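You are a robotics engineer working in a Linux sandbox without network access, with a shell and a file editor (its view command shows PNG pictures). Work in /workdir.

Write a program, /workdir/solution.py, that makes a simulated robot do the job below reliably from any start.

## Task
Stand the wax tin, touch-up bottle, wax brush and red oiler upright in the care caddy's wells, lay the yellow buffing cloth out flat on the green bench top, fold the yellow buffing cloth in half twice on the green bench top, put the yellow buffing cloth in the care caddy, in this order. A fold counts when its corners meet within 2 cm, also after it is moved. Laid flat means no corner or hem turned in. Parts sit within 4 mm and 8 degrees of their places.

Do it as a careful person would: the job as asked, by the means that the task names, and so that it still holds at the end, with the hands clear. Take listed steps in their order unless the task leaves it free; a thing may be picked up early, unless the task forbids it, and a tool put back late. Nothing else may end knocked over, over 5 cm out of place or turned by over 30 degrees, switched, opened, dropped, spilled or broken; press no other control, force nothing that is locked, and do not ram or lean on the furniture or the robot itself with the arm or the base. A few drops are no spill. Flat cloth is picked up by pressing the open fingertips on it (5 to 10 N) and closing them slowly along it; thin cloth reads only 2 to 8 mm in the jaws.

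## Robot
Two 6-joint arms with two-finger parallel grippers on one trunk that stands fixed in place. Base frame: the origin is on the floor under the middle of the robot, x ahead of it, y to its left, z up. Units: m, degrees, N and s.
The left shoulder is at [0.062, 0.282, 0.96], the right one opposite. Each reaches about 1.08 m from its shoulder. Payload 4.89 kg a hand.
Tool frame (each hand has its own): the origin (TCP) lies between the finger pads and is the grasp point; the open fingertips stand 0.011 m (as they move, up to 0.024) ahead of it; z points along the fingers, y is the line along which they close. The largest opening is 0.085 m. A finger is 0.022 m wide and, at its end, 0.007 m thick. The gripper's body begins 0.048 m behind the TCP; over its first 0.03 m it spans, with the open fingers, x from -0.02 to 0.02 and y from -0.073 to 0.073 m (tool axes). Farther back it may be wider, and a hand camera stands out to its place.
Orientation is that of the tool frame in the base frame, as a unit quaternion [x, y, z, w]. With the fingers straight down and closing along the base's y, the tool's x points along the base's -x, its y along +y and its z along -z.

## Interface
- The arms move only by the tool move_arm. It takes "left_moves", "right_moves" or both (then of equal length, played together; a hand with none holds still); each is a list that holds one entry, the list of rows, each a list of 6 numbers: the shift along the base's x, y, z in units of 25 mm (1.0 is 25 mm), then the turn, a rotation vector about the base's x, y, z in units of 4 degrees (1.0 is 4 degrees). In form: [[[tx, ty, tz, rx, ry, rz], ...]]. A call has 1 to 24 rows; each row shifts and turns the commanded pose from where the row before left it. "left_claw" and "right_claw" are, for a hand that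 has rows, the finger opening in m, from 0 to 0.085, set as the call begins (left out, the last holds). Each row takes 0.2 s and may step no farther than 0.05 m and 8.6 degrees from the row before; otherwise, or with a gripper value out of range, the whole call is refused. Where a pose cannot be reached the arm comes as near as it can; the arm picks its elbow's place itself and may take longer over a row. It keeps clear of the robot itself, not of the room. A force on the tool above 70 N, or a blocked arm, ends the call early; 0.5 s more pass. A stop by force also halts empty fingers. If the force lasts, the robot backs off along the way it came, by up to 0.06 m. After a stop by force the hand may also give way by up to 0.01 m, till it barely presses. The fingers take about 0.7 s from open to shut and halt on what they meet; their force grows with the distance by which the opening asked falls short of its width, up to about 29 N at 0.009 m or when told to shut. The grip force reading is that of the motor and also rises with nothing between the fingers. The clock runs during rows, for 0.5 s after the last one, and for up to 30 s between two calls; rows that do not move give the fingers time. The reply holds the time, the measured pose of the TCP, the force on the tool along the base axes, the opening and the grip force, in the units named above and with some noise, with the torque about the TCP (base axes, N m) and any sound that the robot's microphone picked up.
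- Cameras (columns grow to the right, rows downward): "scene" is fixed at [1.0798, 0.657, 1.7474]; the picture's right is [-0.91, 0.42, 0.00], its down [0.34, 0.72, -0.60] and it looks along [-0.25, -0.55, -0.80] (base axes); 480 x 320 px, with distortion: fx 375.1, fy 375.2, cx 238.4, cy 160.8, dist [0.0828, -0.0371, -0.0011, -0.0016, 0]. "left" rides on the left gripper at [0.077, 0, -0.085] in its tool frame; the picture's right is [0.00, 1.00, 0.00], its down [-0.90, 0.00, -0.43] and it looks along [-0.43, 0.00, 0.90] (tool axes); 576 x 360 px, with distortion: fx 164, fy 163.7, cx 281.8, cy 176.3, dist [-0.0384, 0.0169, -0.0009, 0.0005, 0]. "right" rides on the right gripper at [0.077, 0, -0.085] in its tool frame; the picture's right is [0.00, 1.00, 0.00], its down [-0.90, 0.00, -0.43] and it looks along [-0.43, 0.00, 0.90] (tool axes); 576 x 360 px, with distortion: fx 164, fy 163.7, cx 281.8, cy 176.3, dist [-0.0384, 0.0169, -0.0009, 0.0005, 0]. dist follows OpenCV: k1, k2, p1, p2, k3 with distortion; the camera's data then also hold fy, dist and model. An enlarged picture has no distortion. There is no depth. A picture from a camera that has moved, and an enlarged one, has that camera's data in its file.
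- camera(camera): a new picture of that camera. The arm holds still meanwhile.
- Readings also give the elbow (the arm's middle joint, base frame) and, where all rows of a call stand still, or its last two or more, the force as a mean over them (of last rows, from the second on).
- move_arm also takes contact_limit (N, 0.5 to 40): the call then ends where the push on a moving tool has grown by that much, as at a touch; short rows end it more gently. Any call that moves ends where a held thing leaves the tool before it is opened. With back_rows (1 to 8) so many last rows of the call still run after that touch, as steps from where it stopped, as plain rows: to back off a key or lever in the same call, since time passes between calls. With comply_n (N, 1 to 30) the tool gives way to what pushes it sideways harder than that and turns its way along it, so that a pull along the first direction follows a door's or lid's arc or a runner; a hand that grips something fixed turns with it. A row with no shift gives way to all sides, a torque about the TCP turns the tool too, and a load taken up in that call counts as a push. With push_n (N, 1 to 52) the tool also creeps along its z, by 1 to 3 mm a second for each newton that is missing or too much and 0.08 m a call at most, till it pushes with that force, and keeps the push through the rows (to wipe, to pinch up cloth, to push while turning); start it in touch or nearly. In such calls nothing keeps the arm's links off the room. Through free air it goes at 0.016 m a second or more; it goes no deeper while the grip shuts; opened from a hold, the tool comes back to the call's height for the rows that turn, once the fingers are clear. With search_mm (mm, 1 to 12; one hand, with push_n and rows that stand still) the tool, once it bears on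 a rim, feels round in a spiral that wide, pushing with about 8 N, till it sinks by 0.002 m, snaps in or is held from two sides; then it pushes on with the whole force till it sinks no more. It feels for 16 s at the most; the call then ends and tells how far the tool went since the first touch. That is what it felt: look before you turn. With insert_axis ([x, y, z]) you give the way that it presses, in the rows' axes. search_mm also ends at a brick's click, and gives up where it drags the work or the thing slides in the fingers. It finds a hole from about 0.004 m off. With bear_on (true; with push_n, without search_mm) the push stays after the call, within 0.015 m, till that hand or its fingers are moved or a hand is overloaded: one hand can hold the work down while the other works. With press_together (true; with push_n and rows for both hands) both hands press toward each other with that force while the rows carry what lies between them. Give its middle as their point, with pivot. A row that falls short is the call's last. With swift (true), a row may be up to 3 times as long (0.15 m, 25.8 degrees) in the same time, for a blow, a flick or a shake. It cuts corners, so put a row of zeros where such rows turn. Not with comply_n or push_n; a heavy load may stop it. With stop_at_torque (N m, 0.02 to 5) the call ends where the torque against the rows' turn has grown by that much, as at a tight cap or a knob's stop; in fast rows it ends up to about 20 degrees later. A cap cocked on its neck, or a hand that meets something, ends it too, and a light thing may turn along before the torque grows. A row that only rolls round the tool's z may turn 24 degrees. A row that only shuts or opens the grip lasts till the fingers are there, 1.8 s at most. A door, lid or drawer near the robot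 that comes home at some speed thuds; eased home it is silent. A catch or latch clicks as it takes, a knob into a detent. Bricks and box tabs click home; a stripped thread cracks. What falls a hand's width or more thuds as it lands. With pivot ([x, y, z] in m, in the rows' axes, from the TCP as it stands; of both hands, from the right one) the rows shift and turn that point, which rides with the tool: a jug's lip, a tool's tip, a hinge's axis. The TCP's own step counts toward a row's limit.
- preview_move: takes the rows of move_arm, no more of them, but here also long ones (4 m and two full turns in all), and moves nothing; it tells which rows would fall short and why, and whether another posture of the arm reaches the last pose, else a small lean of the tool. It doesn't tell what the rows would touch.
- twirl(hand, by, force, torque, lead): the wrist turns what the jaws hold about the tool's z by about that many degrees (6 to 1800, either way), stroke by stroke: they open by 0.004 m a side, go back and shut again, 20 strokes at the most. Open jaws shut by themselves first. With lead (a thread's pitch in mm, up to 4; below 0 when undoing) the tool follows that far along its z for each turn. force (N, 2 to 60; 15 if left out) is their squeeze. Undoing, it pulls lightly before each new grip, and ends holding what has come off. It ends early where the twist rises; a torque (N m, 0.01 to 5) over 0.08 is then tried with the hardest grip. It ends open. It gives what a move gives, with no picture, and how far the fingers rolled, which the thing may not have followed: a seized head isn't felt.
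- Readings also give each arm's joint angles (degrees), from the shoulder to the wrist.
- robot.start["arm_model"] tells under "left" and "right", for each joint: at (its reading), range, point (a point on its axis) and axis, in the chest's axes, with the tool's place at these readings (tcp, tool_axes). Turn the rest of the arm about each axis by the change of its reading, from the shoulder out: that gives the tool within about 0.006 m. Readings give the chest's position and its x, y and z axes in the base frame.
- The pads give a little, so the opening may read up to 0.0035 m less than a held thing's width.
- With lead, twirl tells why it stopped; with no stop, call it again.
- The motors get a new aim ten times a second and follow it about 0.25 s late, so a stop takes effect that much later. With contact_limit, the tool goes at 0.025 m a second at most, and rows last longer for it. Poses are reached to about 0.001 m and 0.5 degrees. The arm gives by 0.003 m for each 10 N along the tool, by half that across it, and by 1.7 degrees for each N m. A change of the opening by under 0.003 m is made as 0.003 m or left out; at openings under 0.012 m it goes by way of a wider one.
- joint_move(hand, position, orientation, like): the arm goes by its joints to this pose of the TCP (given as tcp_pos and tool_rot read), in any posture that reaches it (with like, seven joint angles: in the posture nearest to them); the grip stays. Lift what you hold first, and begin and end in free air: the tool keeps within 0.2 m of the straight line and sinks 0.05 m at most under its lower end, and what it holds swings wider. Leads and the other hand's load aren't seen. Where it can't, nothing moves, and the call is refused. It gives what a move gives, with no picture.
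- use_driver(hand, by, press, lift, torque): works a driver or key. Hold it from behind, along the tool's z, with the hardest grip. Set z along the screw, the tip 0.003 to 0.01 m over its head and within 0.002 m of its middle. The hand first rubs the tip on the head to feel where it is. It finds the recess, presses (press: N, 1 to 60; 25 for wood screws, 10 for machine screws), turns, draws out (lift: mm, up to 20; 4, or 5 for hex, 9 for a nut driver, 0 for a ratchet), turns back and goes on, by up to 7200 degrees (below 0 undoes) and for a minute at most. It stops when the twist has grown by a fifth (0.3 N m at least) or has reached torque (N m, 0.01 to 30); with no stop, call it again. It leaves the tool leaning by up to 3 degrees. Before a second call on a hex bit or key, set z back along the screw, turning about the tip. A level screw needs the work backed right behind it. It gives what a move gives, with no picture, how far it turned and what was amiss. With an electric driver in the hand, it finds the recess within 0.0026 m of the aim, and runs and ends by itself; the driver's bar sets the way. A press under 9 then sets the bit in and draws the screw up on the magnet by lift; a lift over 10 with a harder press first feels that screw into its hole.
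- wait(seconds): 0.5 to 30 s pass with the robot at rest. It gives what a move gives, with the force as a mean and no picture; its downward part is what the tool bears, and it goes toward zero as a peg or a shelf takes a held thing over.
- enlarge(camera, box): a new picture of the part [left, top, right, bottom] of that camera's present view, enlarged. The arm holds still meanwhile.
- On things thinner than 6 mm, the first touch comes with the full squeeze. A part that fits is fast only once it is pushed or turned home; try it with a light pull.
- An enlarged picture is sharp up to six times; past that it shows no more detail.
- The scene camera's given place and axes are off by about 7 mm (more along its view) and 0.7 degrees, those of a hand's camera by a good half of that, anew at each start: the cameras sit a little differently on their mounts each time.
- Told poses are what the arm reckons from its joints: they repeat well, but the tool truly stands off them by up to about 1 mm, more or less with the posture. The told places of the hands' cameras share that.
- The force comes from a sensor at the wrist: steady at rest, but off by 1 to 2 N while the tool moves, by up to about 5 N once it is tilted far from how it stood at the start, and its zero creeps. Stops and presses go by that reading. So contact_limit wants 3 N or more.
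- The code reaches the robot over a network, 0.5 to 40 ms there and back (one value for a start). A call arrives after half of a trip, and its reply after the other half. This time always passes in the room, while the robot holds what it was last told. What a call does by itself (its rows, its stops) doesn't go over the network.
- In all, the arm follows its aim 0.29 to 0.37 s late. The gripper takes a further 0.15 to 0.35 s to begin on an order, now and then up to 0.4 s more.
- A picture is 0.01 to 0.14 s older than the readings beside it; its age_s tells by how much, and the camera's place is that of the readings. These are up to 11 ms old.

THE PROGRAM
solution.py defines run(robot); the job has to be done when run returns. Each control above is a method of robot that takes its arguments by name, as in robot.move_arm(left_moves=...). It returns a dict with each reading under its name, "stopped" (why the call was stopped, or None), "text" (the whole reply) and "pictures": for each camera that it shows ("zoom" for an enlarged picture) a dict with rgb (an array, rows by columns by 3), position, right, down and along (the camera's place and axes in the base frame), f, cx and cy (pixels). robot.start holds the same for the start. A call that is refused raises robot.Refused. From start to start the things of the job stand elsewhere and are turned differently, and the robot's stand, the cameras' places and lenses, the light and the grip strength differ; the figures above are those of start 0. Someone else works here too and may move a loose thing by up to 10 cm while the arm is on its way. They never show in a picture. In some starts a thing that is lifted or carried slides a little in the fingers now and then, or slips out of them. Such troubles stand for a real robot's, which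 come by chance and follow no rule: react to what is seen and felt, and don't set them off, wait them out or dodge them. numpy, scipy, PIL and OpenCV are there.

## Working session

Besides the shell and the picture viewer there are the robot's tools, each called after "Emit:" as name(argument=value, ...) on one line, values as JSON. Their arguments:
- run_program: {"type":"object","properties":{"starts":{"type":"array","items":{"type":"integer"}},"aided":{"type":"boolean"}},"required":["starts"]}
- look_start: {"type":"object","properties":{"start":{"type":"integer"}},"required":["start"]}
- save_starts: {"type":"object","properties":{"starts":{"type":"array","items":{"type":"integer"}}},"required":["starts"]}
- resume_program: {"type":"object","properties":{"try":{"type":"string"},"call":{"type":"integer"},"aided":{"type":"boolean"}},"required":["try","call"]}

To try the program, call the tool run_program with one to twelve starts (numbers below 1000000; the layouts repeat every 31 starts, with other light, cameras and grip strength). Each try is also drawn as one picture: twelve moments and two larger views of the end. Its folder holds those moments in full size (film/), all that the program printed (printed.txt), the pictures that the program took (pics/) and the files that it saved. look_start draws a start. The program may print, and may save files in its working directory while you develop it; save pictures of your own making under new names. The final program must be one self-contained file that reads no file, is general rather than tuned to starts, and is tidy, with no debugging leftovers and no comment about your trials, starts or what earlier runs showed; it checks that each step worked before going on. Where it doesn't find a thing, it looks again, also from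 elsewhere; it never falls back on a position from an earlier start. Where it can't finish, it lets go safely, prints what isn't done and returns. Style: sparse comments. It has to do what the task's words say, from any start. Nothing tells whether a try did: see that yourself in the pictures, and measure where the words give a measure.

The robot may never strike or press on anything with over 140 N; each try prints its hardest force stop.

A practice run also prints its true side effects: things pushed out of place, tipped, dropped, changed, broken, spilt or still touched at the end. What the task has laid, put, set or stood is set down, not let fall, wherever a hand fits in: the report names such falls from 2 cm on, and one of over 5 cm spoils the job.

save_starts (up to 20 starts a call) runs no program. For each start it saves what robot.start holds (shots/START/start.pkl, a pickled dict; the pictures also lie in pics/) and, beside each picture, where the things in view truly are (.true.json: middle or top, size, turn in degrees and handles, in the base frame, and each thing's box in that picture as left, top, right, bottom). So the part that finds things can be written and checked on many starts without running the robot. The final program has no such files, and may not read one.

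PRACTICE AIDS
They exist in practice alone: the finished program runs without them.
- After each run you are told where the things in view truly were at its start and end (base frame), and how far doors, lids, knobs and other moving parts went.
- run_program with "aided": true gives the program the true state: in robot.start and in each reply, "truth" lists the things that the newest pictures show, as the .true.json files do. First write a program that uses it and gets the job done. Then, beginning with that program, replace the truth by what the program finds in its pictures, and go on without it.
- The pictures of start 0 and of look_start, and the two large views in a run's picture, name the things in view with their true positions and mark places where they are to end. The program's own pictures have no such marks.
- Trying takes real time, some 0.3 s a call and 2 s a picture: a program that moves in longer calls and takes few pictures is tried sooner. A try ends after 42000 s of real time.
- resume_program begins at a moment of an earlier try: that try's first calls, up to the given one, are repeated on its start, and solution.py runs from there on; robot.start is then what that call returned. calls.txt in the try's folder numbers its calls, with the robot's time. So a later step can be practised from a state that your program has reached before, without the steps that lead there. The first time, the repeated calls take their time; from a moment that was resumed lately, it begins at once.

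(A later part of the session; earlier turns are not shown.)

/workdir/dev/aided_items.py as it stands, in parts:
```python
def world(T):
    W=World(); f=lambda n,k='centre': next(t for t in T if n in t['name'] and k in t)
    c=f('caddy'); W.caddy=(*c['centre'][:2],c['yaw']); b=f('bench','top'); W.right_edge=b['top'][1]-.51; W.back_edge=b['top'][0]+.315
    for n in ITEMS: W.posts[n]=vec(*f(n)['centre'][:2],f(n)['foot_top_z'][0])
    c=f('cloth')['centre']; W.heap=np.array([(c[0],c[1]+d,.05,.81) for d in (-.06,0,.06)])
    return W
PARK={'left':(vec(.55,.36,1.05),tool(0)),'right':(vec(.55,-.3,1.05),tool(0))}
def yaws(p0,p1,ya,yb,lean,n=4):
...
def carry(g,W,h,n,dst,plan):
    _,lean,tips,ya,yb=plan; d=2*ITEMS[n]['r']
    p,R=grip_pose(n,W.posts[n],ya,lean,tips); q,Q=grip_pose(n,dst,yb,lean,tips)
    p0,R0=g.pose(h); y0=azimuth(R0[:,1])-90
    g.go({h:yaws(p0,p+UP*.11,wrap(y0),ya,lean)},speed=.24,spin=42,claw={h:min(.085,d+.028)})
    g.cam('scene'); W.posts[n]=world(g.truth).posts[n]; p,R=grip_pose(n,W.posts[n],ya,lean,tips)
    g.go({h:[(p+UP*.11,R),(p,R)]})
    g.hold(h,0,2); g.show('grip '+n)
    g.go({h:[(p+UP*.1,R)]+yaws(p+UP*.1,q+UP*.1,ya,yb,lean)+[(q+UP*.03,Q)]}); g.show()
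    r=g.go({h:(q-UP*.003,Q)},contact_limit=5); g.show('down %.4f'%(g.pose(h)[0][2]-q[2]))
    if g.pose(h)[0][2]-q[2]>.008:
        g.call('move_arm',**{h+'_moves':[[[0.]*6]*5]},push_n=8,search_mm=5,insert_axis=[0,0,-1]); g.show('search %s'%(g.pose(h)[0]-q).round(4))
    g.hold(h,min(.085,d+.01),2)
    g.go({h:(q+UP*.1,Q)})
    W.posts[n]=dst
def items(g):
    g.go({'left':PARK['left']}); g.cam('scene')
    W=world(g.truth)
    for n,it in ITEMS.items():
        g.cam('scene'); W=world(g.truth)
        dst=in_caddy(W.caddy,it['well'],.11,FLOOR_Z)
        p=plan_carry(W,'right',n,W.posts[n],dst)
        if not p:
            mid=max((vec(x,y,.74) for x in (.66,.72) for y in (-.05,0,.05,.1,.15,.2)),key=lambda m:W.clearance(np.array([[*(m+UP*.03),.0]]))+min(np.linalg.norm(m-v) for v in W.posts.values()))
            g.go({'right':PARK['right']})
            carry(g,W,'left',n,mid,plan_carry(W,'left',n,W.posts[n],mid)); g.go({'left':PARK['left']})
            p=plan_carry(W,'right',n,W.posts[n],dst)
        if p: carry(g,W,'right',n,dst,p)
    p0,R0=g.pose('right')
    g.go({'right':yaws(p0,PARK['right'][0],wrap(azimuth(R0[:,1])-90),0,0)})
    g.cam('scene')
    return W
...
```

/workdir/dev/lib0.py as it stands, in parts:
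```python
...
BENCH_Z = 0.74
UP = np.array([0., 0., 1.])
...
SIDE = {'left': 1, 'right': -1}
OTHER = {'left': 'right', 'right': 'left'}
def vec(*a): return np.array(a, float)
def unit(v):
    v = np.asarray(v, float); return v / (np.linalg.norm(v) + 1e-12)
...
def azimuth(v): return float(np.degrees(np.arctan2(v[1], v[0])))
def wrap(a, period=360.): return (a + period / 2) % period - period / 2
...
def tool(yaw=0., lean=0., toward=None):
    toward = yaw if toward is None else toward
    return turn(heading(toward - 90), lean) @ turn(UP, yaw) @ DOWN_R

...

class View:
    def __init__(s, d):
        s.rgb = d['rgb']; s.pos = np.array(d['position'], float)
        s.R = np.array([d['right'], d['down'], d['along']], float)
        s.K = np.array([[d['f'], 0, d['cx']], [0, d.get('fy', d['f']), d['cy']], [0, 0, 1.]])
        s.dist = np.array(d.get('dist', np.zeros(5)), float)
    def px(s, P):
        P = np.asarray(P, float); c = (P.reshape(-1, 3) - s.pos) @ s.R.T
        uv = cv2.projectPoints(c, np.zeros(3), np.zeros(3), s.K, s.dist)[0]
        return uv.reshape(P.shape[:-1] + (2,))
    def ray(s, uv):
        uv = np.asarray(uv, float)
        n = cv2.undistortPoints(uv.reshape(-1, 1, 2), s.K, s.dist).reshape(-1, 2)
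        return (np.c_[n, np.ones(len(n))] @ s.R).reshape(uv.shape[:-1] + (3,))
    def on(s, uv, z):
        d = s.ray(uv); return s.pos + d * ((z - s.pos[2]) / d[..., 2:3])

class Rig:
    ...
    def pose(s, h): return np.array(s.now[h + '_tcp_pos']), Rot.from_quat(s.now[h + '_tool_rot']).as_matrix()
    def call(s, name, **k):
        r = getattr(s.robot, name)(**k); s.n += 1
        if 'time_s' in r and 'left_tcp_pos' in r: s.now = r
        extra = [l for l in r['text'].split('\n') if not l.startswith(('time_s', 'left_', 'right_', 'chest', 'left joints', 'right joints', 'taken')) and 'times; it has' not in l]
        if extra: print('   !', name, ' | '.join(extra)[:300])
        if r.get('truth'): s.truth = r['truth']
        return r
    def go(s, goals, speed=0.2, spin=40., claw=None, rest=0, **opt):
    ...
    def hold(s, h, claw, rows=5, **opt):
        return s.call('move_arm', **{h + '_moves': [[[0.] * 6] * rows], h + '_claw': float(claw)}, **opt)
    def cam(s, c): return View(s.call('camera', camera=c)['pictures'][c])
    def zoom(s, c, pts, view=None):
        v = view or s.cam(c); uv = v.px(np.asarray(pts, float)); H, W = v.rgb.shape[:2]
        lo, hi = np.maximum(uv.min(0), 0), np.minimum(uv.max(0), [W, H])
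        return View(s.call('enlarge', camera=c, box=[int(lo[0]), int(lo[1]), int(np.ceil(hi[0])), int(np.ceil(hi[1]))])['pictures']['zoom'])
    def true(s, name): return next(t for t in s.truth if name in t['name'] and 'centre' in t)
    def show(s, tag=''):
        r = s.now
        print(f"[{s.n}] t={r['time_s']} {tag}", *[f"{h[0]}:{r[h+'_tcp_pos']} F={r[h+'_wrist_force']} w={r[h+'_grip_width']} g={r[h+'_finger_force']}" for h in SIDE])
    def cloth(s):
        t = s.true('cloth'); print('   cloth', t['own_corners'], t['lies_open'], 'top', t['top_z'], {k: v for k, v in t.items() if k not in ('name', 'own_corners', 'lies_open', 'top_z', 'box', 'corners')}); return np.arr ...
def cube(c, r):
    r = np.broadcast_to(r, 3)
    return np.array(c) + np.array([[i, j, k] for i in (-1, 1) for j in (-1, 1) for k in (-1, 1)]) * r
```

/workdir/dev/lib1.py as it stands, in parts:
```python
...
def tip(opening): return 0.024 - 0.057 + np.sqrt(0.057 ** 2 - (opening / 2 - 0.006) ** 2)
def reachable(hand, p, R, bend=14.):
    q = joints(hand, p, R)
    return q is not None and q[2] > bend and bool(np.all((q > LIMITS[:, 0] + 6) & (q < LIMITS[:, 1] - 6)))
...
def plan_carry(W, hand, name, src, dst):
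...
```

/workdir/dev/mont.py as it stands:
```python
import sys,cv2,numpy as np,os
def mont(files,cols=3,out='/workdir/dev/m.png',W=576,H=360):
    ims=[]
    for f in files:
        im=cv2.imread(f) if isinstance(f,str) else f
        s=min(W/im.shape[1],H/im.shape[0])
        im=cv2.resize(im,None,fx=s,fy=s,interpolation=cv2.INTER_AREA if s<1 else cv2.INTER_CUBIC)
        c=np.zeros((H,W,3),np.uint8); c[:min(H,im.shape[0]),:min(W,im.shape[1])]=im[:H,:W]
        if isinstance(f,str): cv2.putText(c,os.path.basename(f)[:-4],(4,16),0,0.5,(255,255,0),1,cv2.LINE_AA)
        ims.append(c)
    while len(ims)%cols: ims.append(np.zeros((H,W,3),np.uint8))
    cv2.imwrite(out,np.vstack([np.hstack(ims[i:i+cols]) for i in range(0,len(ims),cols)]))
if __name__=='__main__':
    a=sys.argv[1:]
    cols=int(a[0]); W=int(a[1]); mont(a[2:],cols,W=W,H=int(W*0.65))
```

Emit:
run_program(starts=[0,5,6,20], aided=true)

```text
start 0: the program ran to its end; ended at 124 s after 71 calls; force stops 0; side effects: ck cloth is still touched; picture: runs/006_start0/film.png
truly, at the start (base frame, m): care caddy middle [0.886, -0.219, 0.753], turned 78.0 degrees; small wax tin middle [0.764, -0.012, 0.76], turned 125.0 degrees; touch-up bottle middle [0.763, 0.406, 0.783], turned -152.0 degrees; wax brush middle [0.685, 0.385, 0.782], turned -161.0 degrees; red oiler middle [0.689, 0.136, 0.782], turned -166.0 degrees; yellow buffing cloth middle [0.849, 0.241, 0.761], its own corners [[0.796, 0.24, 0.741], [0.845, 0.138, 0.742], [0.79, 0.226, 0.768], [0.847, 0.356, 0.741]], 17% lying open; green bench top top [0.92, -0.025, 0.74], turned -90.0 degrees; care caddy top [0.923, -0.227, 0.746], turned 78.0 degrees; model drawer middle [0.704, 0.645, 0.765], turned -93.0 degrees
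truly, at the end (base frame, m): care caddy middle [0.886, -0.219, 0.753], turned 78.0 degrees; small wax tin middle [0.762, -0.269, 0.766], turned 125.0 degrees; touch-up bottle middle [0.777, -0.203, 0.789], turned -152.0 degrees; wax brush middle [0.685, 0.385, 0.782], turned -161.0 degrees; red oiler middle [0.797, -0.107, 0.788], turned -166.0 degrees; yellow buffing cloth middle [0.665, 0.221, 1.09], its own corners [[0.665, 0.176, 0.933], [0.685, 0.241, 0.902], [0.654, 0.138, 1.137], [0.648, 0.201, 1.241]], 10% lying open; green bench top top [0.92, -0.025, 0.74], turned -90.0 degrees; care caddy top [0.923, -0.227, 0.746], turned 78.0 degrees
 right hand out of reach, approached as far as the arm can: row 1 (row 1: the arm would meet the other arm; short by 0.015 m and 0.0 degrees)
[36] t=57.5  l:[0.5494, 0.3597, 1.0498] F=[-0.1, 0.1, 0.5] w=0.0468 g=0.0 r:[0.6825, 0.3703, 0.9035] F=[-0.7, -0.7, -0.1] w=0.0 g=23.1
[37] t=79.8 down -0.0027 l:[0.5494, 0.3597, 1.0498] F=[-0.3, 0.3, 0.5] w=0.0468 g=0.0 r:[0.7863, -0.1472, 0.7963] F=[0.7, -0.4, -0.1] w=0.0 g=23.1
[44] t=89.5 grip red oiler l:[0.5494, 0.3598, 1.0498] F=[0.0, 0.7, 0.3] w=0.0468 g=0.1 r:[0.689, 0.135, 0.7907] F=[0.1, 0.1, 0.2] w=0.0216 g=28.7
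[45] t=92.7  l:[0.5494, 0.3597, 1.0499] F=[-0.3, 0.9, -0.1] w=0.0468 g=0.0 r:[0.7975, -0.1072, 0.8273] F=[0.3, -0.4, 0.2] w=0.0216 g=28.6
   ! move_arm stopped in row 1 (right hand): the force on the tool changed by as much as was asked; the commanded pose now lies on the row's line, as far along as the tool got
[46] t=95.1 down -0.0003 l:[0.5494, 0.3598, 1.0498] F=[-0.1, 0.7, 0.2] w=0.0468 g=0.0 r:[0.7973, -0.1069, 0.7965] F=[-0.2, -0.1, 0.3] w=0.0216 g=28.3
ITEMS DONE real 84.29740285873413 50
   cloth [[0.796, 0.24, 0.741], [0.845, 0.138, 0.742], [0.79, 0.226, 0.768], [0.847, 0.356, 0.741]] 0.17 top 0.802 {'centre': [0.849, 0.241, 0.761]}
corner [0.847 0.356 0.741] [ 0.01738867 -0.99984881  0.        ]
0.9963478965049148 0
   ! move_arm stopped in row 1 (left hand): the force on the tool changed by as much as was asked; the commanded pose now lies on the row's line, as far along as the tool got
[57] t=106.0  l:[0.8479, 0.3443, 0.7654] F=[0.7, 0.9, 2.1] w=0.0408 g=0.0 r:[0.5497, -0.2996, 1.0502] F=[-0.1, -0.3, -0.7] w=0.0316 g=0.0
[58] t=107.3  l:[0.8479, 0.3444, 0.7649] F=[0.6, 0.5, 6.3] w=0.0408 g=1.3 r:[0.5496, -0.2996, 1.0502] F=[0.0, 0.0, -0.4] w=0.0316 g=0.0
[61] t=113.8  l:[0.8484, 0.3433, 0.7668] F=[0.1, -0.6, 7.3] w=0.0056 g=4.5 r:[0.5496, -0.2996, 1.0502] F=[-0.2, 0.3, -0.3] w=0.0316 g=0.0
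[64] t=119.3  l:[0.6793, 0.2006, 1.2661] F=[-0.1, 0.6, -0.3] w=0.0036 g=28.6 r:[0.6207, -0.15, 0.9996] F=[-1.1, -0.8, -0.9] w=0.0316 g=0.1
   cloth [[0.665, 0.221, 0.929], [0.709, 0.168, 0.9], [0.639, 0.257, 1.134], [0.688, 0.23, 1.228]] 0.1 top 1.269 {'centre': [0.706, 0.198, 1.087]}
   cloth [[0.652, 0.2, 0.933], [0.722, 0.218, 0.903], [0.612, 0.185, 1.139], [0.662, 0.226, 1.239]] 0.1 top 1.272 {'centre': [0.693, 0.223, 1.091]}
   cloth [[0.665, 0.176, 0.933], [0.685, 0.241, 0.902], [0.654, 0.138, 1.137], [0.648, 0.201, 1.241]] 0.1 top 1.276 {'centre': [0.665, 0.221, 1.09]}
real 175.87395119667053

start 5: the program ran to its end; ended at 89 s after 62 calls; force stops 0; side effects: ck cloth is still touched; picture: runs/006_start5/film.png
truly, at the start (base frame, m): care caddy middle [0.835, -0.256, 0.753], turned 152.0 degrees; small wax tin middle [0.703, 0.012, 0.76], turned -43.0 degrees; touch-up bottle middle [0.707, 0.132, 0.783], turned -105.0 degrees; wax brush middle [0.822, -0.011, 0.782], turned -139.0 degrees; red oiler middle [0.649, 0.114, 0.782], turned -96.0 degrees; yellow buffing cloth middle [0.925, 0.228, 0.765], its own corners [[0.864, 0.237, 0.741], [0.91, 0.132, 0.741], [0.86, 0.193, 0.768], [0.96, 0.331, 0.741]], 16% lying open; green bench top top [0.92, -0.125, 0.74], turned -90.0 degrees; care caddy top [0.853, -0.223, 0.746], turned 152.0 degrees
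truly, at the end (base frame, m): care caddy middle [0.835, -0.256, 0.753], turned 152.0 degrees; small wax tin middle [0.794, 0.051, 0.761], turned -43.0 degrees; touch-up bottle middle [0.79, -0.357, 0.789], turned -105.0 degrees; wax brush middle [0.744, -0.332, 0.788], turned -139.0 degrees; red oiler middle [0.703, -0.31, 0.788], turned -96.0 degrees; yellow buffing cloth middle [0.676, 0.221, 1.109], its own corners [[0.672, 0.18, 0.962], [0.705, 0.262, 0.92], [0.731, 0.127, 1.116], [0.694, 0.164, 1.206]], 11% lying open; green bench top top [0.92, -0.125, 0.74], turned -90.0 degrees; care caddy top [0.853, -0.222, 0.746], turned 152.0 degrees
2, 0.36, 1.0507] F=[0.0, 0.2, 0.0] w=0.0851 g=0.2 r:[0.743, -0.3319, 0.8265] F=[-0.6, 0.3, 1.1] w=0.0236 g=42.9
   ! move_arm stopped in row 1 (right hand): the force on the tool changed by as much as was asked; the commanded pose now lies on the row's line, as far along as the tool got
[27] t=47.2 down 0.0002 l:[0.5502, 0.36, 1.0506] F=[0.1, -0.4, 0.2] w=0.0851 g=0.1 r:[0.7438, -0.332, 0.7968] F=[0.0, -0.2, 1.1] w=0.0236 g=43.1
[34] t=56.2 grip red oiler l:[0.5502, 0.36, 1.0506] F=[-0.3, 0.3, -0.2] w=0.0851 g=0.1 r:[0.6493, 0.1139, 0.7908] F=[-0.4, -0.2, 0.4] w=0.022 g=42.5
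[35] t=60.3  l:[0.5502, 0.36, 1.0506] F=[-0.4, 0.3, -0.3] w=0.0851 g=0.1 r:[0.7031, -0.3115, 0.8267] F=[-0.9, 0.1, 0.9] w=0.022 g=42.9
   ! move_arm stopped in row 1 (right hand): the force on the tool changed by as much as was asked; the commanded pose now lies on the row's line, as far along as the tool got
[36] t=62.5 down -0.0002 l:[0.5502, 0.36, 1.0506] F=[-0.1, 0.2, -0.4] w=0.0851 g=0.1 r:[0.703, -0.3102, 0.7966] F=[0.1, -0.2, 1.0] w=0.022 g=42.3
ITEMS DONE real 61.336766719818115 40
   cloth [[0.864, 0.237, 0.741], [0.91, 0.132, 0.741], [0.86, 0.193, 0.768], [0.96, 0.331, 0.741]] 0.16 top 0.807 {'centre': [0.925, 0.228, 0.765]}
corner [0.96  0.331 0.741] [-0.32173793 -0.94682876  0.        ]
-18.76806006684336 0
   ! move_arm stopped in row 1 (left hand): the force on the tool changed by as much as was asked; the commanded pose now lies on the row's line, as far along as the tool got
[47] t=73.1  l:[0.9567, 0.3199, 0.7686] F=[-0.7, 0.0, 1.8] w=0.0405 g=0.3 r:[0.5503, -0.2998, 1.0494] F=[0.0, 0.0, 0.3] w=0.0325 g=0.2
[48] t=74.4  l:[0.9566, 0.3196, 0.7678] F=[-1.4, 0.0, 6.8] w=0.0409 g=0.7 r:[0.5502, -0.2998, 1.0495] F=[0.2, 0.0, 0.2] w=0.0325 g=0.0
[51] t=77.7  l:[0.9567, 0.3197, 0.7696] F=[1.0, -0.2, 7.4] w=0.0044 g=42.5 r:[0.5502, -0.2998, 1.0495] F=[0.2, 0.1, 0.3] w=0.0325 g=0.0
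[55] t=84.0  l:[0.6794, 0.2001, 1.2662] F=[0.0, 0.0, -0.6] w=0.004 g=43.5 r:[0.6198, -0.1504, 1.0008] F=[-0.2, 1.4, 2.1] w=0.0325 g=0.2
   cloth [[0.672, 0.218, 0.959], [0.72, 0.143, 0.919], [0.593, 0.209, 1.106], [0.645, 0.204, 1.201]] 0.11 top 1.259 {'centre': [0.702, 0.19, 1.106]}
   cloth [[0.658, 0.198, 0.962], [0.749, 0.209, 0.922], [0.647, 0.122, 1.112], [0.657, 0.17, 1.206]] 0.11 top 1.264 {'centre': [0.698, 0.215, 1.109]}
   cloth [[0.672, 0.18, 0.962], [0.705, 0.262, 0.92], [0.731, 0.127, 1.116], [0.694, 0.164, 1.206]] 0.11 top 1.265 {'centre': [0.676, 0.221, 1.109]}
real 142.33527636528015

start 6: the program ran to its end; ended at 89 s after 62 calls; force stops 0; side effects: ck cloth is still touched; picture: runs/006_start6/film.png
truly, at the start (base frame, m): care caddy middle [0.856, -0.24, 0.753], turned 152.0 degrees; small wax tin middle [0.75, 0.026, 0.76], turned -52.0 degrees; touch-up bottle middle [0.649, -0.04, 0.783], turned 78.0 degrees; wax brush middle [0.717, 0.256, 0.782], turned 127.0 degrees; red oiler middle [0.712, 0.106, 0.782], turned -29.0 degrees; yellow buffing cloth middle [0.918, 0.22, 0.761], its own corners [[0.855, 0.235, 0.741], [0.872, 0.13, 0.741], [0.864, 0.193, 0.782], [0.98, 0.361, 0.741]], 18% lying open; green bench top top [0.92, -0.125, 0.74], turned -90.0 degrees; care caddy top [0.873, -0.206, 0.746], turned 152.0 degrees; model drawer middle [0.704, 0.545, 0.765], turned -93.0 degrees
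truly, at the end (base frame, m): care caddy middle [0.856, -0.24, 0.753], turned 152.0 degrees; small wax tin middle [0.87, -0.372, 0.766], turned -52.0 degrees; touch-up bottle middle [0.81, -0.341, 0.789], turned 78.0 degrees; wax brush middle [0.764, -0.316, 0.788], turned 86.0 degrees; red oiler middle [0.724, -0.295, 0.788], turned -28.0 degrees; yellow buffing cloth middle [0.677, 0.211, 1.039], its own corners [[0.641, 0.208, 0.951], [0.706, 0.248, 0.828], [0.687, 0.246, 0.968], [0.68, 0.2, 1.261]], 12% lying open; green bench top top [0.92, -0.125, 0.74], turned -90.0 degrees; care caddy top [0.873, -0.206, 0.746], turned 152.0 degrees
.0
[25] t=41.7 grip wax brush l:[0.5495, 0.3602, 1.0501] F=[-0.2, 0.5, 0.0] w=0.0852 g=0.1 r:[0.7162, 0.255, 0.7925] F=[-0.1, 0.6, 0.6] w=0.024 g=42.8
[26] t=46.5  l:[0.5494, 0.3603, 1.0502] F=[0.3, -0.2, -0.1] w=0.0852 g=0.1 r:[0.7625, -0.317, 0.8282] F=[-0.1, 0.4, 0.0] w=0.024 g=41.9
   ! move_arm stopped in row 1 (right hand): the force on the tool changed by as much as was asked; the commanded pose now lies on the row's line, as far along as the tool got
[27] t=48.7 down 0.0003 l:[0.5496, 0.3602, 1.0501] F=[0.8, -0.3, -0.3] w=0.0852 g=0.0 r:[0.7631, -0.3159, 0.7982] F=[0.1, 0.9, 0.3] w=0.024 g=42.6
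[34] t=57.7 grip red oiler l:[0.5495, 0.3603, 1.0501] F=[0.4, 0.3, 0.1] w=0.0852 g=0.1 r:[0.7124, 0.1057, 0.7906] F=[-0.1, 1.1, 1.0] w=0.022 g=42.6
[35] t=61.7  l:[0.5493, 0.3602, 1.0502] F=[-0.6, 0.1, 0.6] w=0.0852 g=0.1 r:[0.7231, -0.2951, 0.8265] F=[-0.4, 1.2, -0.1] w=0.022 g=42.7
[36] t=63.6 down -0.0007 l:[0.5494, 0.3602, 1.0501] F=[-0.5, 0.0, 0.4] w=0.0852 g=0.1 r:[0.725, -0.2942, 0.7961] F=[-0.8, 0.6, 3.5] w=0.022 g=43.1
ITEMS DONE real 63.59848690032959 40
   cloth [[0.855, 0.235, 0.741], [0.872, 0.13, 0.741], [0.864, 0.193, 0.782], [0.98, 0.361, 0.741]] 0.18 top 0.806 {'centre': [0.918, 0.22, 0.761]}
corner [0.98  0.361 0.741] [-0.40252103 -0.91541074  0.        ]
-23.735875339447688 3
   ! move_arm stopped in row 1 (left hand): the force on the tool changed by as much as was asked; the commanded pose now lies on the row's line, as far along as the tool got
[47] t=74.4  l:[0.974, 0.3502, 0.7641] F=[-0.1, 0.2, 1.7] w=0.0404 g=0.0 r:[0.5499, -0.2996, 1.0499] F=[-0.1, 0.7, -0.2] w=0.0324 g=0.1
[48] t=75.6  l:[0.9742, 0.3503, 0.7637] F=[-1.2, 0.7, 6.8] w=0.0404 g=1.2 r:[0.5497, -0.2997, 1.05] F=[-0.4, 0.7, -0.4] w=0.0324 g=0.0
[51] t=77.9  l:[0.9744, 0.3507, 0.7654] F=[1.2, 0.3, 6.8] w=0.002 g=42.8 r:[0.5497, -0.2997, 1.05] F=[0.0, 0.6, -0.3] w=0.0324 g=0.0
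[55] t=84.2  l:[0.6796, 0.1995, 1.2653] F=[0.3, -0.3, -0.1] w=0.002 g=42.3 r:[0.6211, -0.1499, 0.9992] F=[-0.4, 2.1, -0.8] w=0.0324 g=0.0
   cloth [[0.7, 0.233, 0.944], [0.702, 0.164, 0.822], [0.697, 0.165, 0.965], [0.682, 0.199, 1.255]] 0.12 top 1.256 {'centre': [0.691, 0.193, 1.033]}
   cloth [[0.661, 0.235, 0.949], [0.732, 0.207, 0.827], [0.72, 0.204, 0.967], [0.681, 0.201, 1.259]] 0.12 top 1.26 {'centre': [0.69, 0.208, 1.038]}
   cloth [[0.641, 0.208, 0.951], [0.706, 0.248, 0.828], [0.687, 0.246, 0.968], [0.68, 0.2, 1.261]] 0.12 top 1.261 {'centre': [0.677, 0.211, 1.039]}
real 126.68421792984009

start 20: the program ran to its end; ended at 91 s after 62 calls; force stops 0; side effects: ck cloth is still touched; picture: runs/006_start20/film.png
truly, at the start (base frame, m): care caddy middle [0.916, -0.217, 0.753], turned 143.0 degrees; small wax tin middle [0.741, 0.021, 0.76], turned 6.0 degrees; touch-up bottle middle [0.685, 0.181, 0.783], turned 95.0 degrees; wax brush middle [0.779, 0.101, 0.782], turned -126.0 degrees; red oiler middle [0.678, 0.296, 0.782], turned 26.0 degrees; yellow buffing cloth middle [0.826, 0.278, 0.764], its own corners [[0.756, 0.277, 0.741], [0.798, 0.184, 0.741], [0.761, 0.255, 0.766], [0.907, 0.399, 0.742]], 17% lying open; green bench top top [0.92, -0.075, 0.74], turned -90.0 degrees; care caddy top [0.939, -0.186, 0.746], turned 143.0 degrees
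truly, at the end (base frame, m): care caddy middle [0.916, -0.217, 0.753], turned 143.0 degrees; small wax tin middle [0.91, -0.348, 0.766], turned 5.0 degrees; touch-up bottle middle [0.856, -0.308, 0.789], turned 94.0 degrees; wax brush middle [0.814, -0.277, 0.787], turned -146.0 degrees; red oiler middle [0.777, -0.25, 0.788], turned -34.0 degrees; yellow buffing cloth middle [0.675, 0.211, 1.039], its own corners [[0.637, 0.174, 0.95], [0.677, 0.236, 0.83], [0.705, 0.248, 0.982], [0.67, 0.215, 1.247]], 13% lying open; green bench top top [0.92, -0.075, 0.74], turned -90.0 degrees; care caddy top [0.939, -0.186, 0.746], turned 143.0 degrees
.3597, 1.0504] F=[0.3, 0.2, -0.3] w=0.0851 g=0.1 r:[0.8143, -0.2782, 0.8266] F=[0.2, -0.2, 0.7] w=0.0244 g=30.0
   ! move_arm stopped in row 1 (right hand): the force on the tool changed by as much as was asked; the commanded pose now lies on the row's line, as far along as the tool got
[27] t=46.5 down -0.0008 l:[0.5505, 0.3597, 1.0504] F=[0.5, 0.2, -0.1] w=0.0851 g=0.0 r:[0.814, -0.2778, 0.7958] F=[0.5, -0.5, 1.4] w=0.0244 g=30.1
[34] t=58.4 grip red oiler l:[0.5505, 0.3597, 1.0503] F=[0.4, 0.6, -0.1] w=0.0851 g=0.1 r:[0.6749, 0.2948, 0.7932] F=[0.6, 0.4, 0.4] w=0.0218 g=30.1
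[35] t=63.3  l:[0.5504, 0.3597, 1.0504] F=[0.7, 0.4, -0.2] w=0.0851 g=0.0 r:[0.7747, -0.249, 0.8293] F=[-0.4, 0.1, -0.3] w=0.0218 g=30.4
   ! move_arm stopped in row 1 (right hand): the force on the tool changed by as much as was asked; the commanded pose now lies on the row's line, as far along as the tool got
[36] t=65.6 down 0.0003 l:[0.5505, 0.3597, 1.0503] F=[0.8, 0.0, -0.2] w=0.0851 g=0.1 r:[0.7746, -0.2487, 0.7991] F=[0.1, -0.2, 0.3] w=0.0218 g=30.4
ITEMS DONE real 63.88261651992798 40
   cloth [[0.756, 0.277, 0.741], [0.798, 0.184, 0.741], [0.761, 0.255, 0.766], [0.907, 0.399, 0.742]] 0.17 top 0.806 {'centre': [0.826, 0.278, 0.764]}
corner [0.907 0.399 0.742] [-0.55628404 -0.83099222  0.        ]
-33.7992022121156 0
   ! move_arm stopped in row 1 (left hand): the force on the tool changed by as much as was asked; the commanded pose now lies on the row's line, as far along as the tool got
[47] t=76.3  l:[0.9001, 0.3891, 0.7647] F=[-0.2, 0.6, 2.1] w=0.04 g=0.0 r:[0.5502, -0.2996, 1.0494] F=[0.1, -0.3, 0.4] w=0.0314 g=0.1
[48] t=77.6  l:[0.9003, 0.3892, 0.7644] F=[-1.0, 1.0, 6.5] w=0.04 g=0.5 r:[0.55, -0.2997, 1.0495] F=[-0.3, -0.5, 0.2] w=0.0314 g=0.1
[51] t=80.2  l:[0.9006, 0.3885, 0.7663] F=[-0.2, -1.6, 7.4] w=0.003 g=29.5 r:[0.55, -0.2997, 1.0495] F=[0.4, -0.4, 0.1] w=0.0314 g=0.1
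[55] t=86.6  l:[0.6799, 0.2005, 1.2662] F=[0.3, 0.3, -0.6] w=0.0022 g=29.4 r:[0.6194, -0.1495, 1.0006] F=[1.6, 0.0, -0.6] w=0.0314 g=0.0
   cloth [[0.678, 0.255, 0.946], [0.712, 0.196, 0.826], [0.701, 0.152, 0.985], [0.697, 0.203, 1.242]] 0.13 top 1.261 {'centre': [0.694, 0.2, 1.036]}
   cloth [[0.628, 0.221, 0.95], [0.708, 0.225, 0.83], [0.727, 0.2, 0.986], [0.688, 0.216, 1.247]] 0.12 top 1.265 {'centre': [0.687, 0.212, 1.04]}
   cloth [[0.637, 0.173, 0.95], [0.677, 0.236, 0.83], [0.704, 0.247, 0.982], [0.67, 0.215, 1.247]] 0.13 top 1.266 {'centre': [0.675, 0.211, 1.039]}
real 137.05330801010132
```

```bash
cd /workdir && head -8 runs/006_start5/printed.txt | cut -c1-330; python3 dev/mont.py 6 320 $(for s in 0 5 6 20; do ls runs/006_start$s/pics/*zoom.png;  ls runs/006_start$s/pics/*right.png | tail -1; done)
```

```text
[7] t=8.0 grip wax tin l:[0.5502, 0.3601, 1.0505] F=[0.0, -0.2, 0.1] w=0.0851 g=0.0 r:[0.7038, 0.0114, 0.7852] F=[-1.5, -0.4, 0.6] w=0.0 g=31.4
[8] t=12.0  l:[0.5502, 0.3601, 1.0505] F=[0.0, 0.0, -0.3] w=0.0851 g=0.1 r:[0.8492, -0.3879, 0.8198] F=[-1.0, 0.1, 0.7] w=0.0 g=31.9
[9] t=13.9 down -0.0026 l:[0.5502, 0.3601, 1.0505] F=[-0.2, 0.2, -0.6] w=0.0851 g=0.0 r:[0.8494, -0.3876, 0.788] F=[-1.2, 0.0, 1.2] w=0.0 g=31.6
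[16] t=23.5 grip touch-up bottle l:[0.5503, 0.3598, 1.0505] F=[0.0, 0.3, -0.2] w=0.0851 g=0.0 r:[0.7064, 0.1318, 0.7929] F=[-0.6, -0.2, 1.7] w=0.0344 g=43.0
[17] t=28.4  l:[0.5503, 0.3598, 1.0505] F=[0.2, -0.4, -0.3] w=0.0851 g=0.1 r:[0.7908, -0.3561, 0.8296] F=[-1.6, -0.2, -0.4] w=0.0344 g=43.0
   ! move_arm stopped in row 1 (right hand): the force on the tool changed by as much as was asked; the commanded pose now lies on the row's line, as far along as the tool got
[18] t=30.6 down 0.0001 l:[0.5503, 0.3598, 1.0505] F=[-0.1, -0.3, 0.2] w=0.0851 g=0.0 r:[0.7901, -0.3566, 0.7988] F=[-0.3, 0.0, 1.7] w=0.0344 g=42.8
[25] t=40.9 grip wax brush l:[0.5504, 0.3597, 1.0505] F=[-0.5, 0.1, -0.1] w=0.0851 g=0.1 r:[0.8223, -0.0094, 0.7908] F=[-1.2, -0.3, 0.6] w=0.0236 g=42.6
```

View /workdir/dev/m.png

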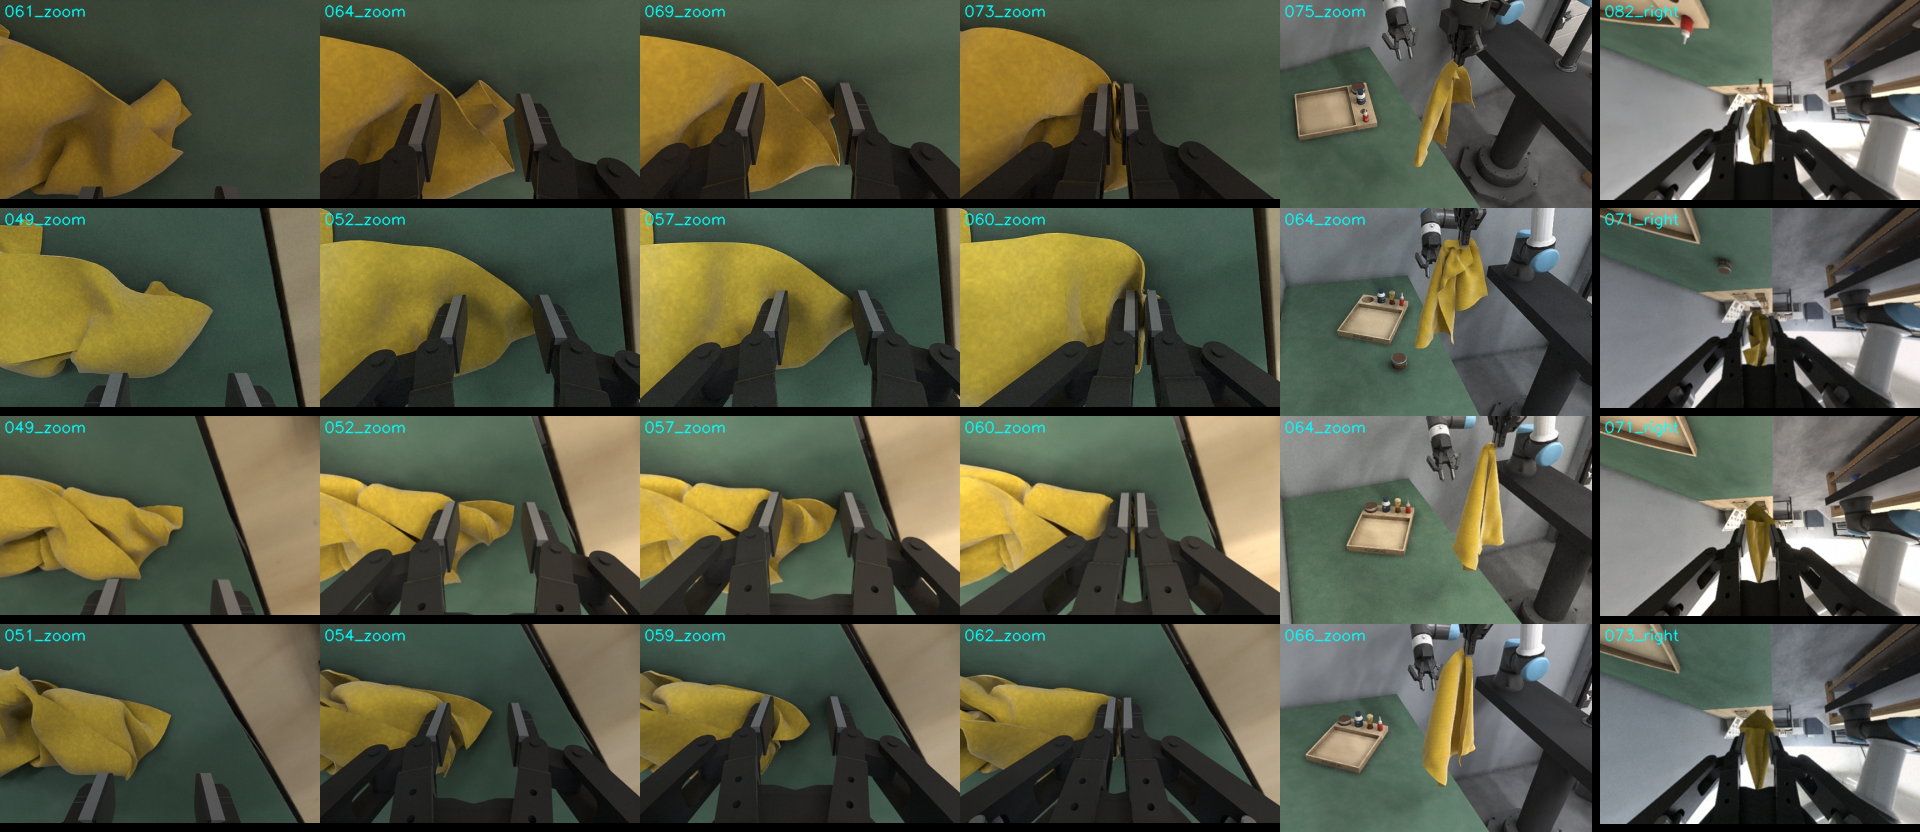

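```bash
cd /workdir
python3 - <<'E'
s=open('/workdir/dev/lib0.py').read()
s=s.replace("class View:","""_LOG = []
def print(*a):
    with open('log.txt', 'a') as f: f.write(' '.join(map(str, a)) + '\\n')
class View:""")
s=s.replace("extra = [l for l","extra = [l.replace('the force on the tool changed by as much as was asked; the commanded pose now lies on the row\\'s line, as far along as the tool got','touch') for l")
open('/workdir/dev/lib0r.py','w').write(s)
s=open('/workdir/dev/aided_items.py').read()
s=s.replace("g.hold(h,0,2); g.show('grip '+n)","g.hold(h,0,2); g.show('grip '+n)\n    if g.now[h+'_grip_width']<.005:\n        g.go({h:(p+UP*.11,R)},claw={h:.085}); g.cam('scene'); W.posts[n]=world(g.truth).posts[n]\n        return carry(g,W,h,n,dst,plan_carry(W,h,n,W.posts[n],dst))")
s=s.replace("(vec(.55,.36,1.05),tool(0))","(vec(.45,.5,1.05),tool(0))").replace("g.go({'left':PARK['left']}); g.cam","g.go({'left':PARK['left']},speed=.24); g.cam")
s=s.replace("'left':(vec(.45,.5,1.05),tool(0))","'left':(vec(.45,.55,1.05),tool(0))")
open('/workdir/dev/aided_items.py','w').write(s)
E
cat > dev/cloth0.py <<'E'

def radial(h,p):
    d=np.asarray(p)[:2]-(.06,SIDE[h]*.42); return azimuth(d)+SIDE[h]*np.degrees(np.arcsin(.134/np.linalg.norm(d)))
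def tips_at(h,P,yaw,flat=True,opening=0.,least=0):
    P=np.asarray(P,float)
    for lean in range(least,60,2):
        toward=yaw if flat else radial(h,P)
        if flat and abs(wrap(yaw-radial(h,P)))>90: toward+=180
        R=tool(yaw,lean,toward); p=P-R[:,2]*tip(opening)+UP*(.011*np.sin(np.radians(lean)) if flat else 0)
        if reachable(h,p,R,20) and reachable(h,p+UP*.03,R): return p,R
    raise RuntimeError('unreachable %s %s'%(h,P))
def tips(g,h):
    p,R=g.pose(h); return p+R[:,2]*tip(g.now[h+'_grip_width'])
def yaw_of(R): return azimuth(R[:,1])-90
def pinch(g,spots,w=.04):
    def at(z): return {h:tips_at(h,vec(P[0],P[1],BENCH_Z+z),yaw,opening=w) for h,(P,yaw) in spots.items()}
    a,b=at(.06),at(.012)
    g.go({h:[a[h],b[h]] for h in spots},claw={h:w for h in spots})
    for h in spots:
        p,R=b[h]; g.go({h:(p-UP*.016,R)},contact_limit=4)
        g.hold(h,0,3,push_n=7); g.show('pinch')
def e_trail(g,h,yaw,top,end):
    g.go({h:[tips_at(h,tips(g,h)+UP*.1,yaw,False),tips_at(h,top,yaw,False)]},speed=.24,rest=3); g.show('hang')
    g.cam('scene'); C=g.cloth(); drop=tips(g,h)[2]-C[:,2].min(); print('   drop %.3f'%drop)
    z0=BENCH_Z+drop+.01; d=end-top; d[2]=0
    path=[top*vec(1,1,0)+UP*z0,top*vec(1,1,0)+d*.3+UP*(z0-.02),top*vec(1,1,0)+d+UP*(z0-.16)]
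    g.go({h:[tips_at(h,P,yaw,False) for P in path]},speed=.15); g.show('trail')
    g.cam('scene'); C=g.cloth()
    k=np.argmin((C-end)@unit(d)+3*C[:,2]); return C[k],k,drop
E
cat > dev/e4.py <<'E'
def run(robot):
    g=Rig(robot); sv=View(robot.start['pictures']['scene'])
    T0=time.time()
    W=items(g); print('ITEMS DONE real',time.time()-T0, g.n)
    C=g.cloth(); t=g.true('cloth'); m=np.array(t['centre'])
    b=next(t for t in g.truth if 'bench' in t['name'])['top']; X0=b[0]-.315; Y1=b[1]+.51
    X=X0+.14; Ym=Y1-.21
    c=C[3]; d=unit((m-c)*vec(1,1,0))
    yaw=wrap(azimuth(d)-90,180)
    pinch(g,{'left':(c+d*.012,yaw)})
    h='left'
    for rnd in range(4):
        s=SIDE[h]; o=OTHER[h]
        c,k,drop=e_trail(g,h,0,vec(X,Ym-s*.12,1.19),vec(X,Ym+s*.15,1))
        d=unit((tips(g,h)-c)*vec(1,1,0)); yaw=wrap(azimuth(d)-90,180)
        g.go({o:tips_at(o,c+UP*.12,yaw)},claw={o:.04},speed=.24)
        g.zoom(o,cube(c+d*.04,[.1,.1,.0]))
        pinch(g,{o:(c+d*.012,yaw)})
        if drop>.40: break
        g.hold(h,.05,2)
        g.go({h:tips_at(h,vec(X-.1,Ym+s*.3,1.05),0,False)},speed=.24)
        h=o
    def both(x,z,half,**k): g.go({h:tips_at(h,vec(x,Ym+SIDE[h]*half,z),0,False) for h in SIDE},**k)
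    both(X+.08,1.0,.17)
    for half in (.19,.2,.205,.21):
        both(X+.08,1.0,half,rest=2); g.show('stretch %.3f'%half)
        if g.now['right_wrist_force'][1]-g.now['left_wrist_force'][1]>5: break
    g.zoom('scene',cube(vec(X+.08,Ym,.9),[.05,.23,.14]),sv); g.cloth(); g.cam('left')
    both(X+.12,.96,half-.005); both(X-.09,.76,half-.005,speed=.12)
    g.zoom('scene',cube(vec(X,Ym,.75),[.15,.23,.02]),sv); g.cloth()
    g.go({h:g.pose(h) for h in SIDE},claw={h:.04 for h in SIDE},rest=3)
    g.go({h:[(g.pose(h)[0]+UP*.08,g.pose(h)[1]),tips_at(h,vec(X-.06,Ym+SIDE[h]*.12,1.0),0,False)] for h in SIDE})
    g.zoom('left',cube(vec(X,Ym,.74),[.17,.25,.0])); C=g.cloth()
    print('real',time.time()-T0)
E
cat dev/lib0r.py dev/lib1.py dev/aided_items.py dev/cloth0.py dev/e4.py > solution.py
```

```text
(no output)
```

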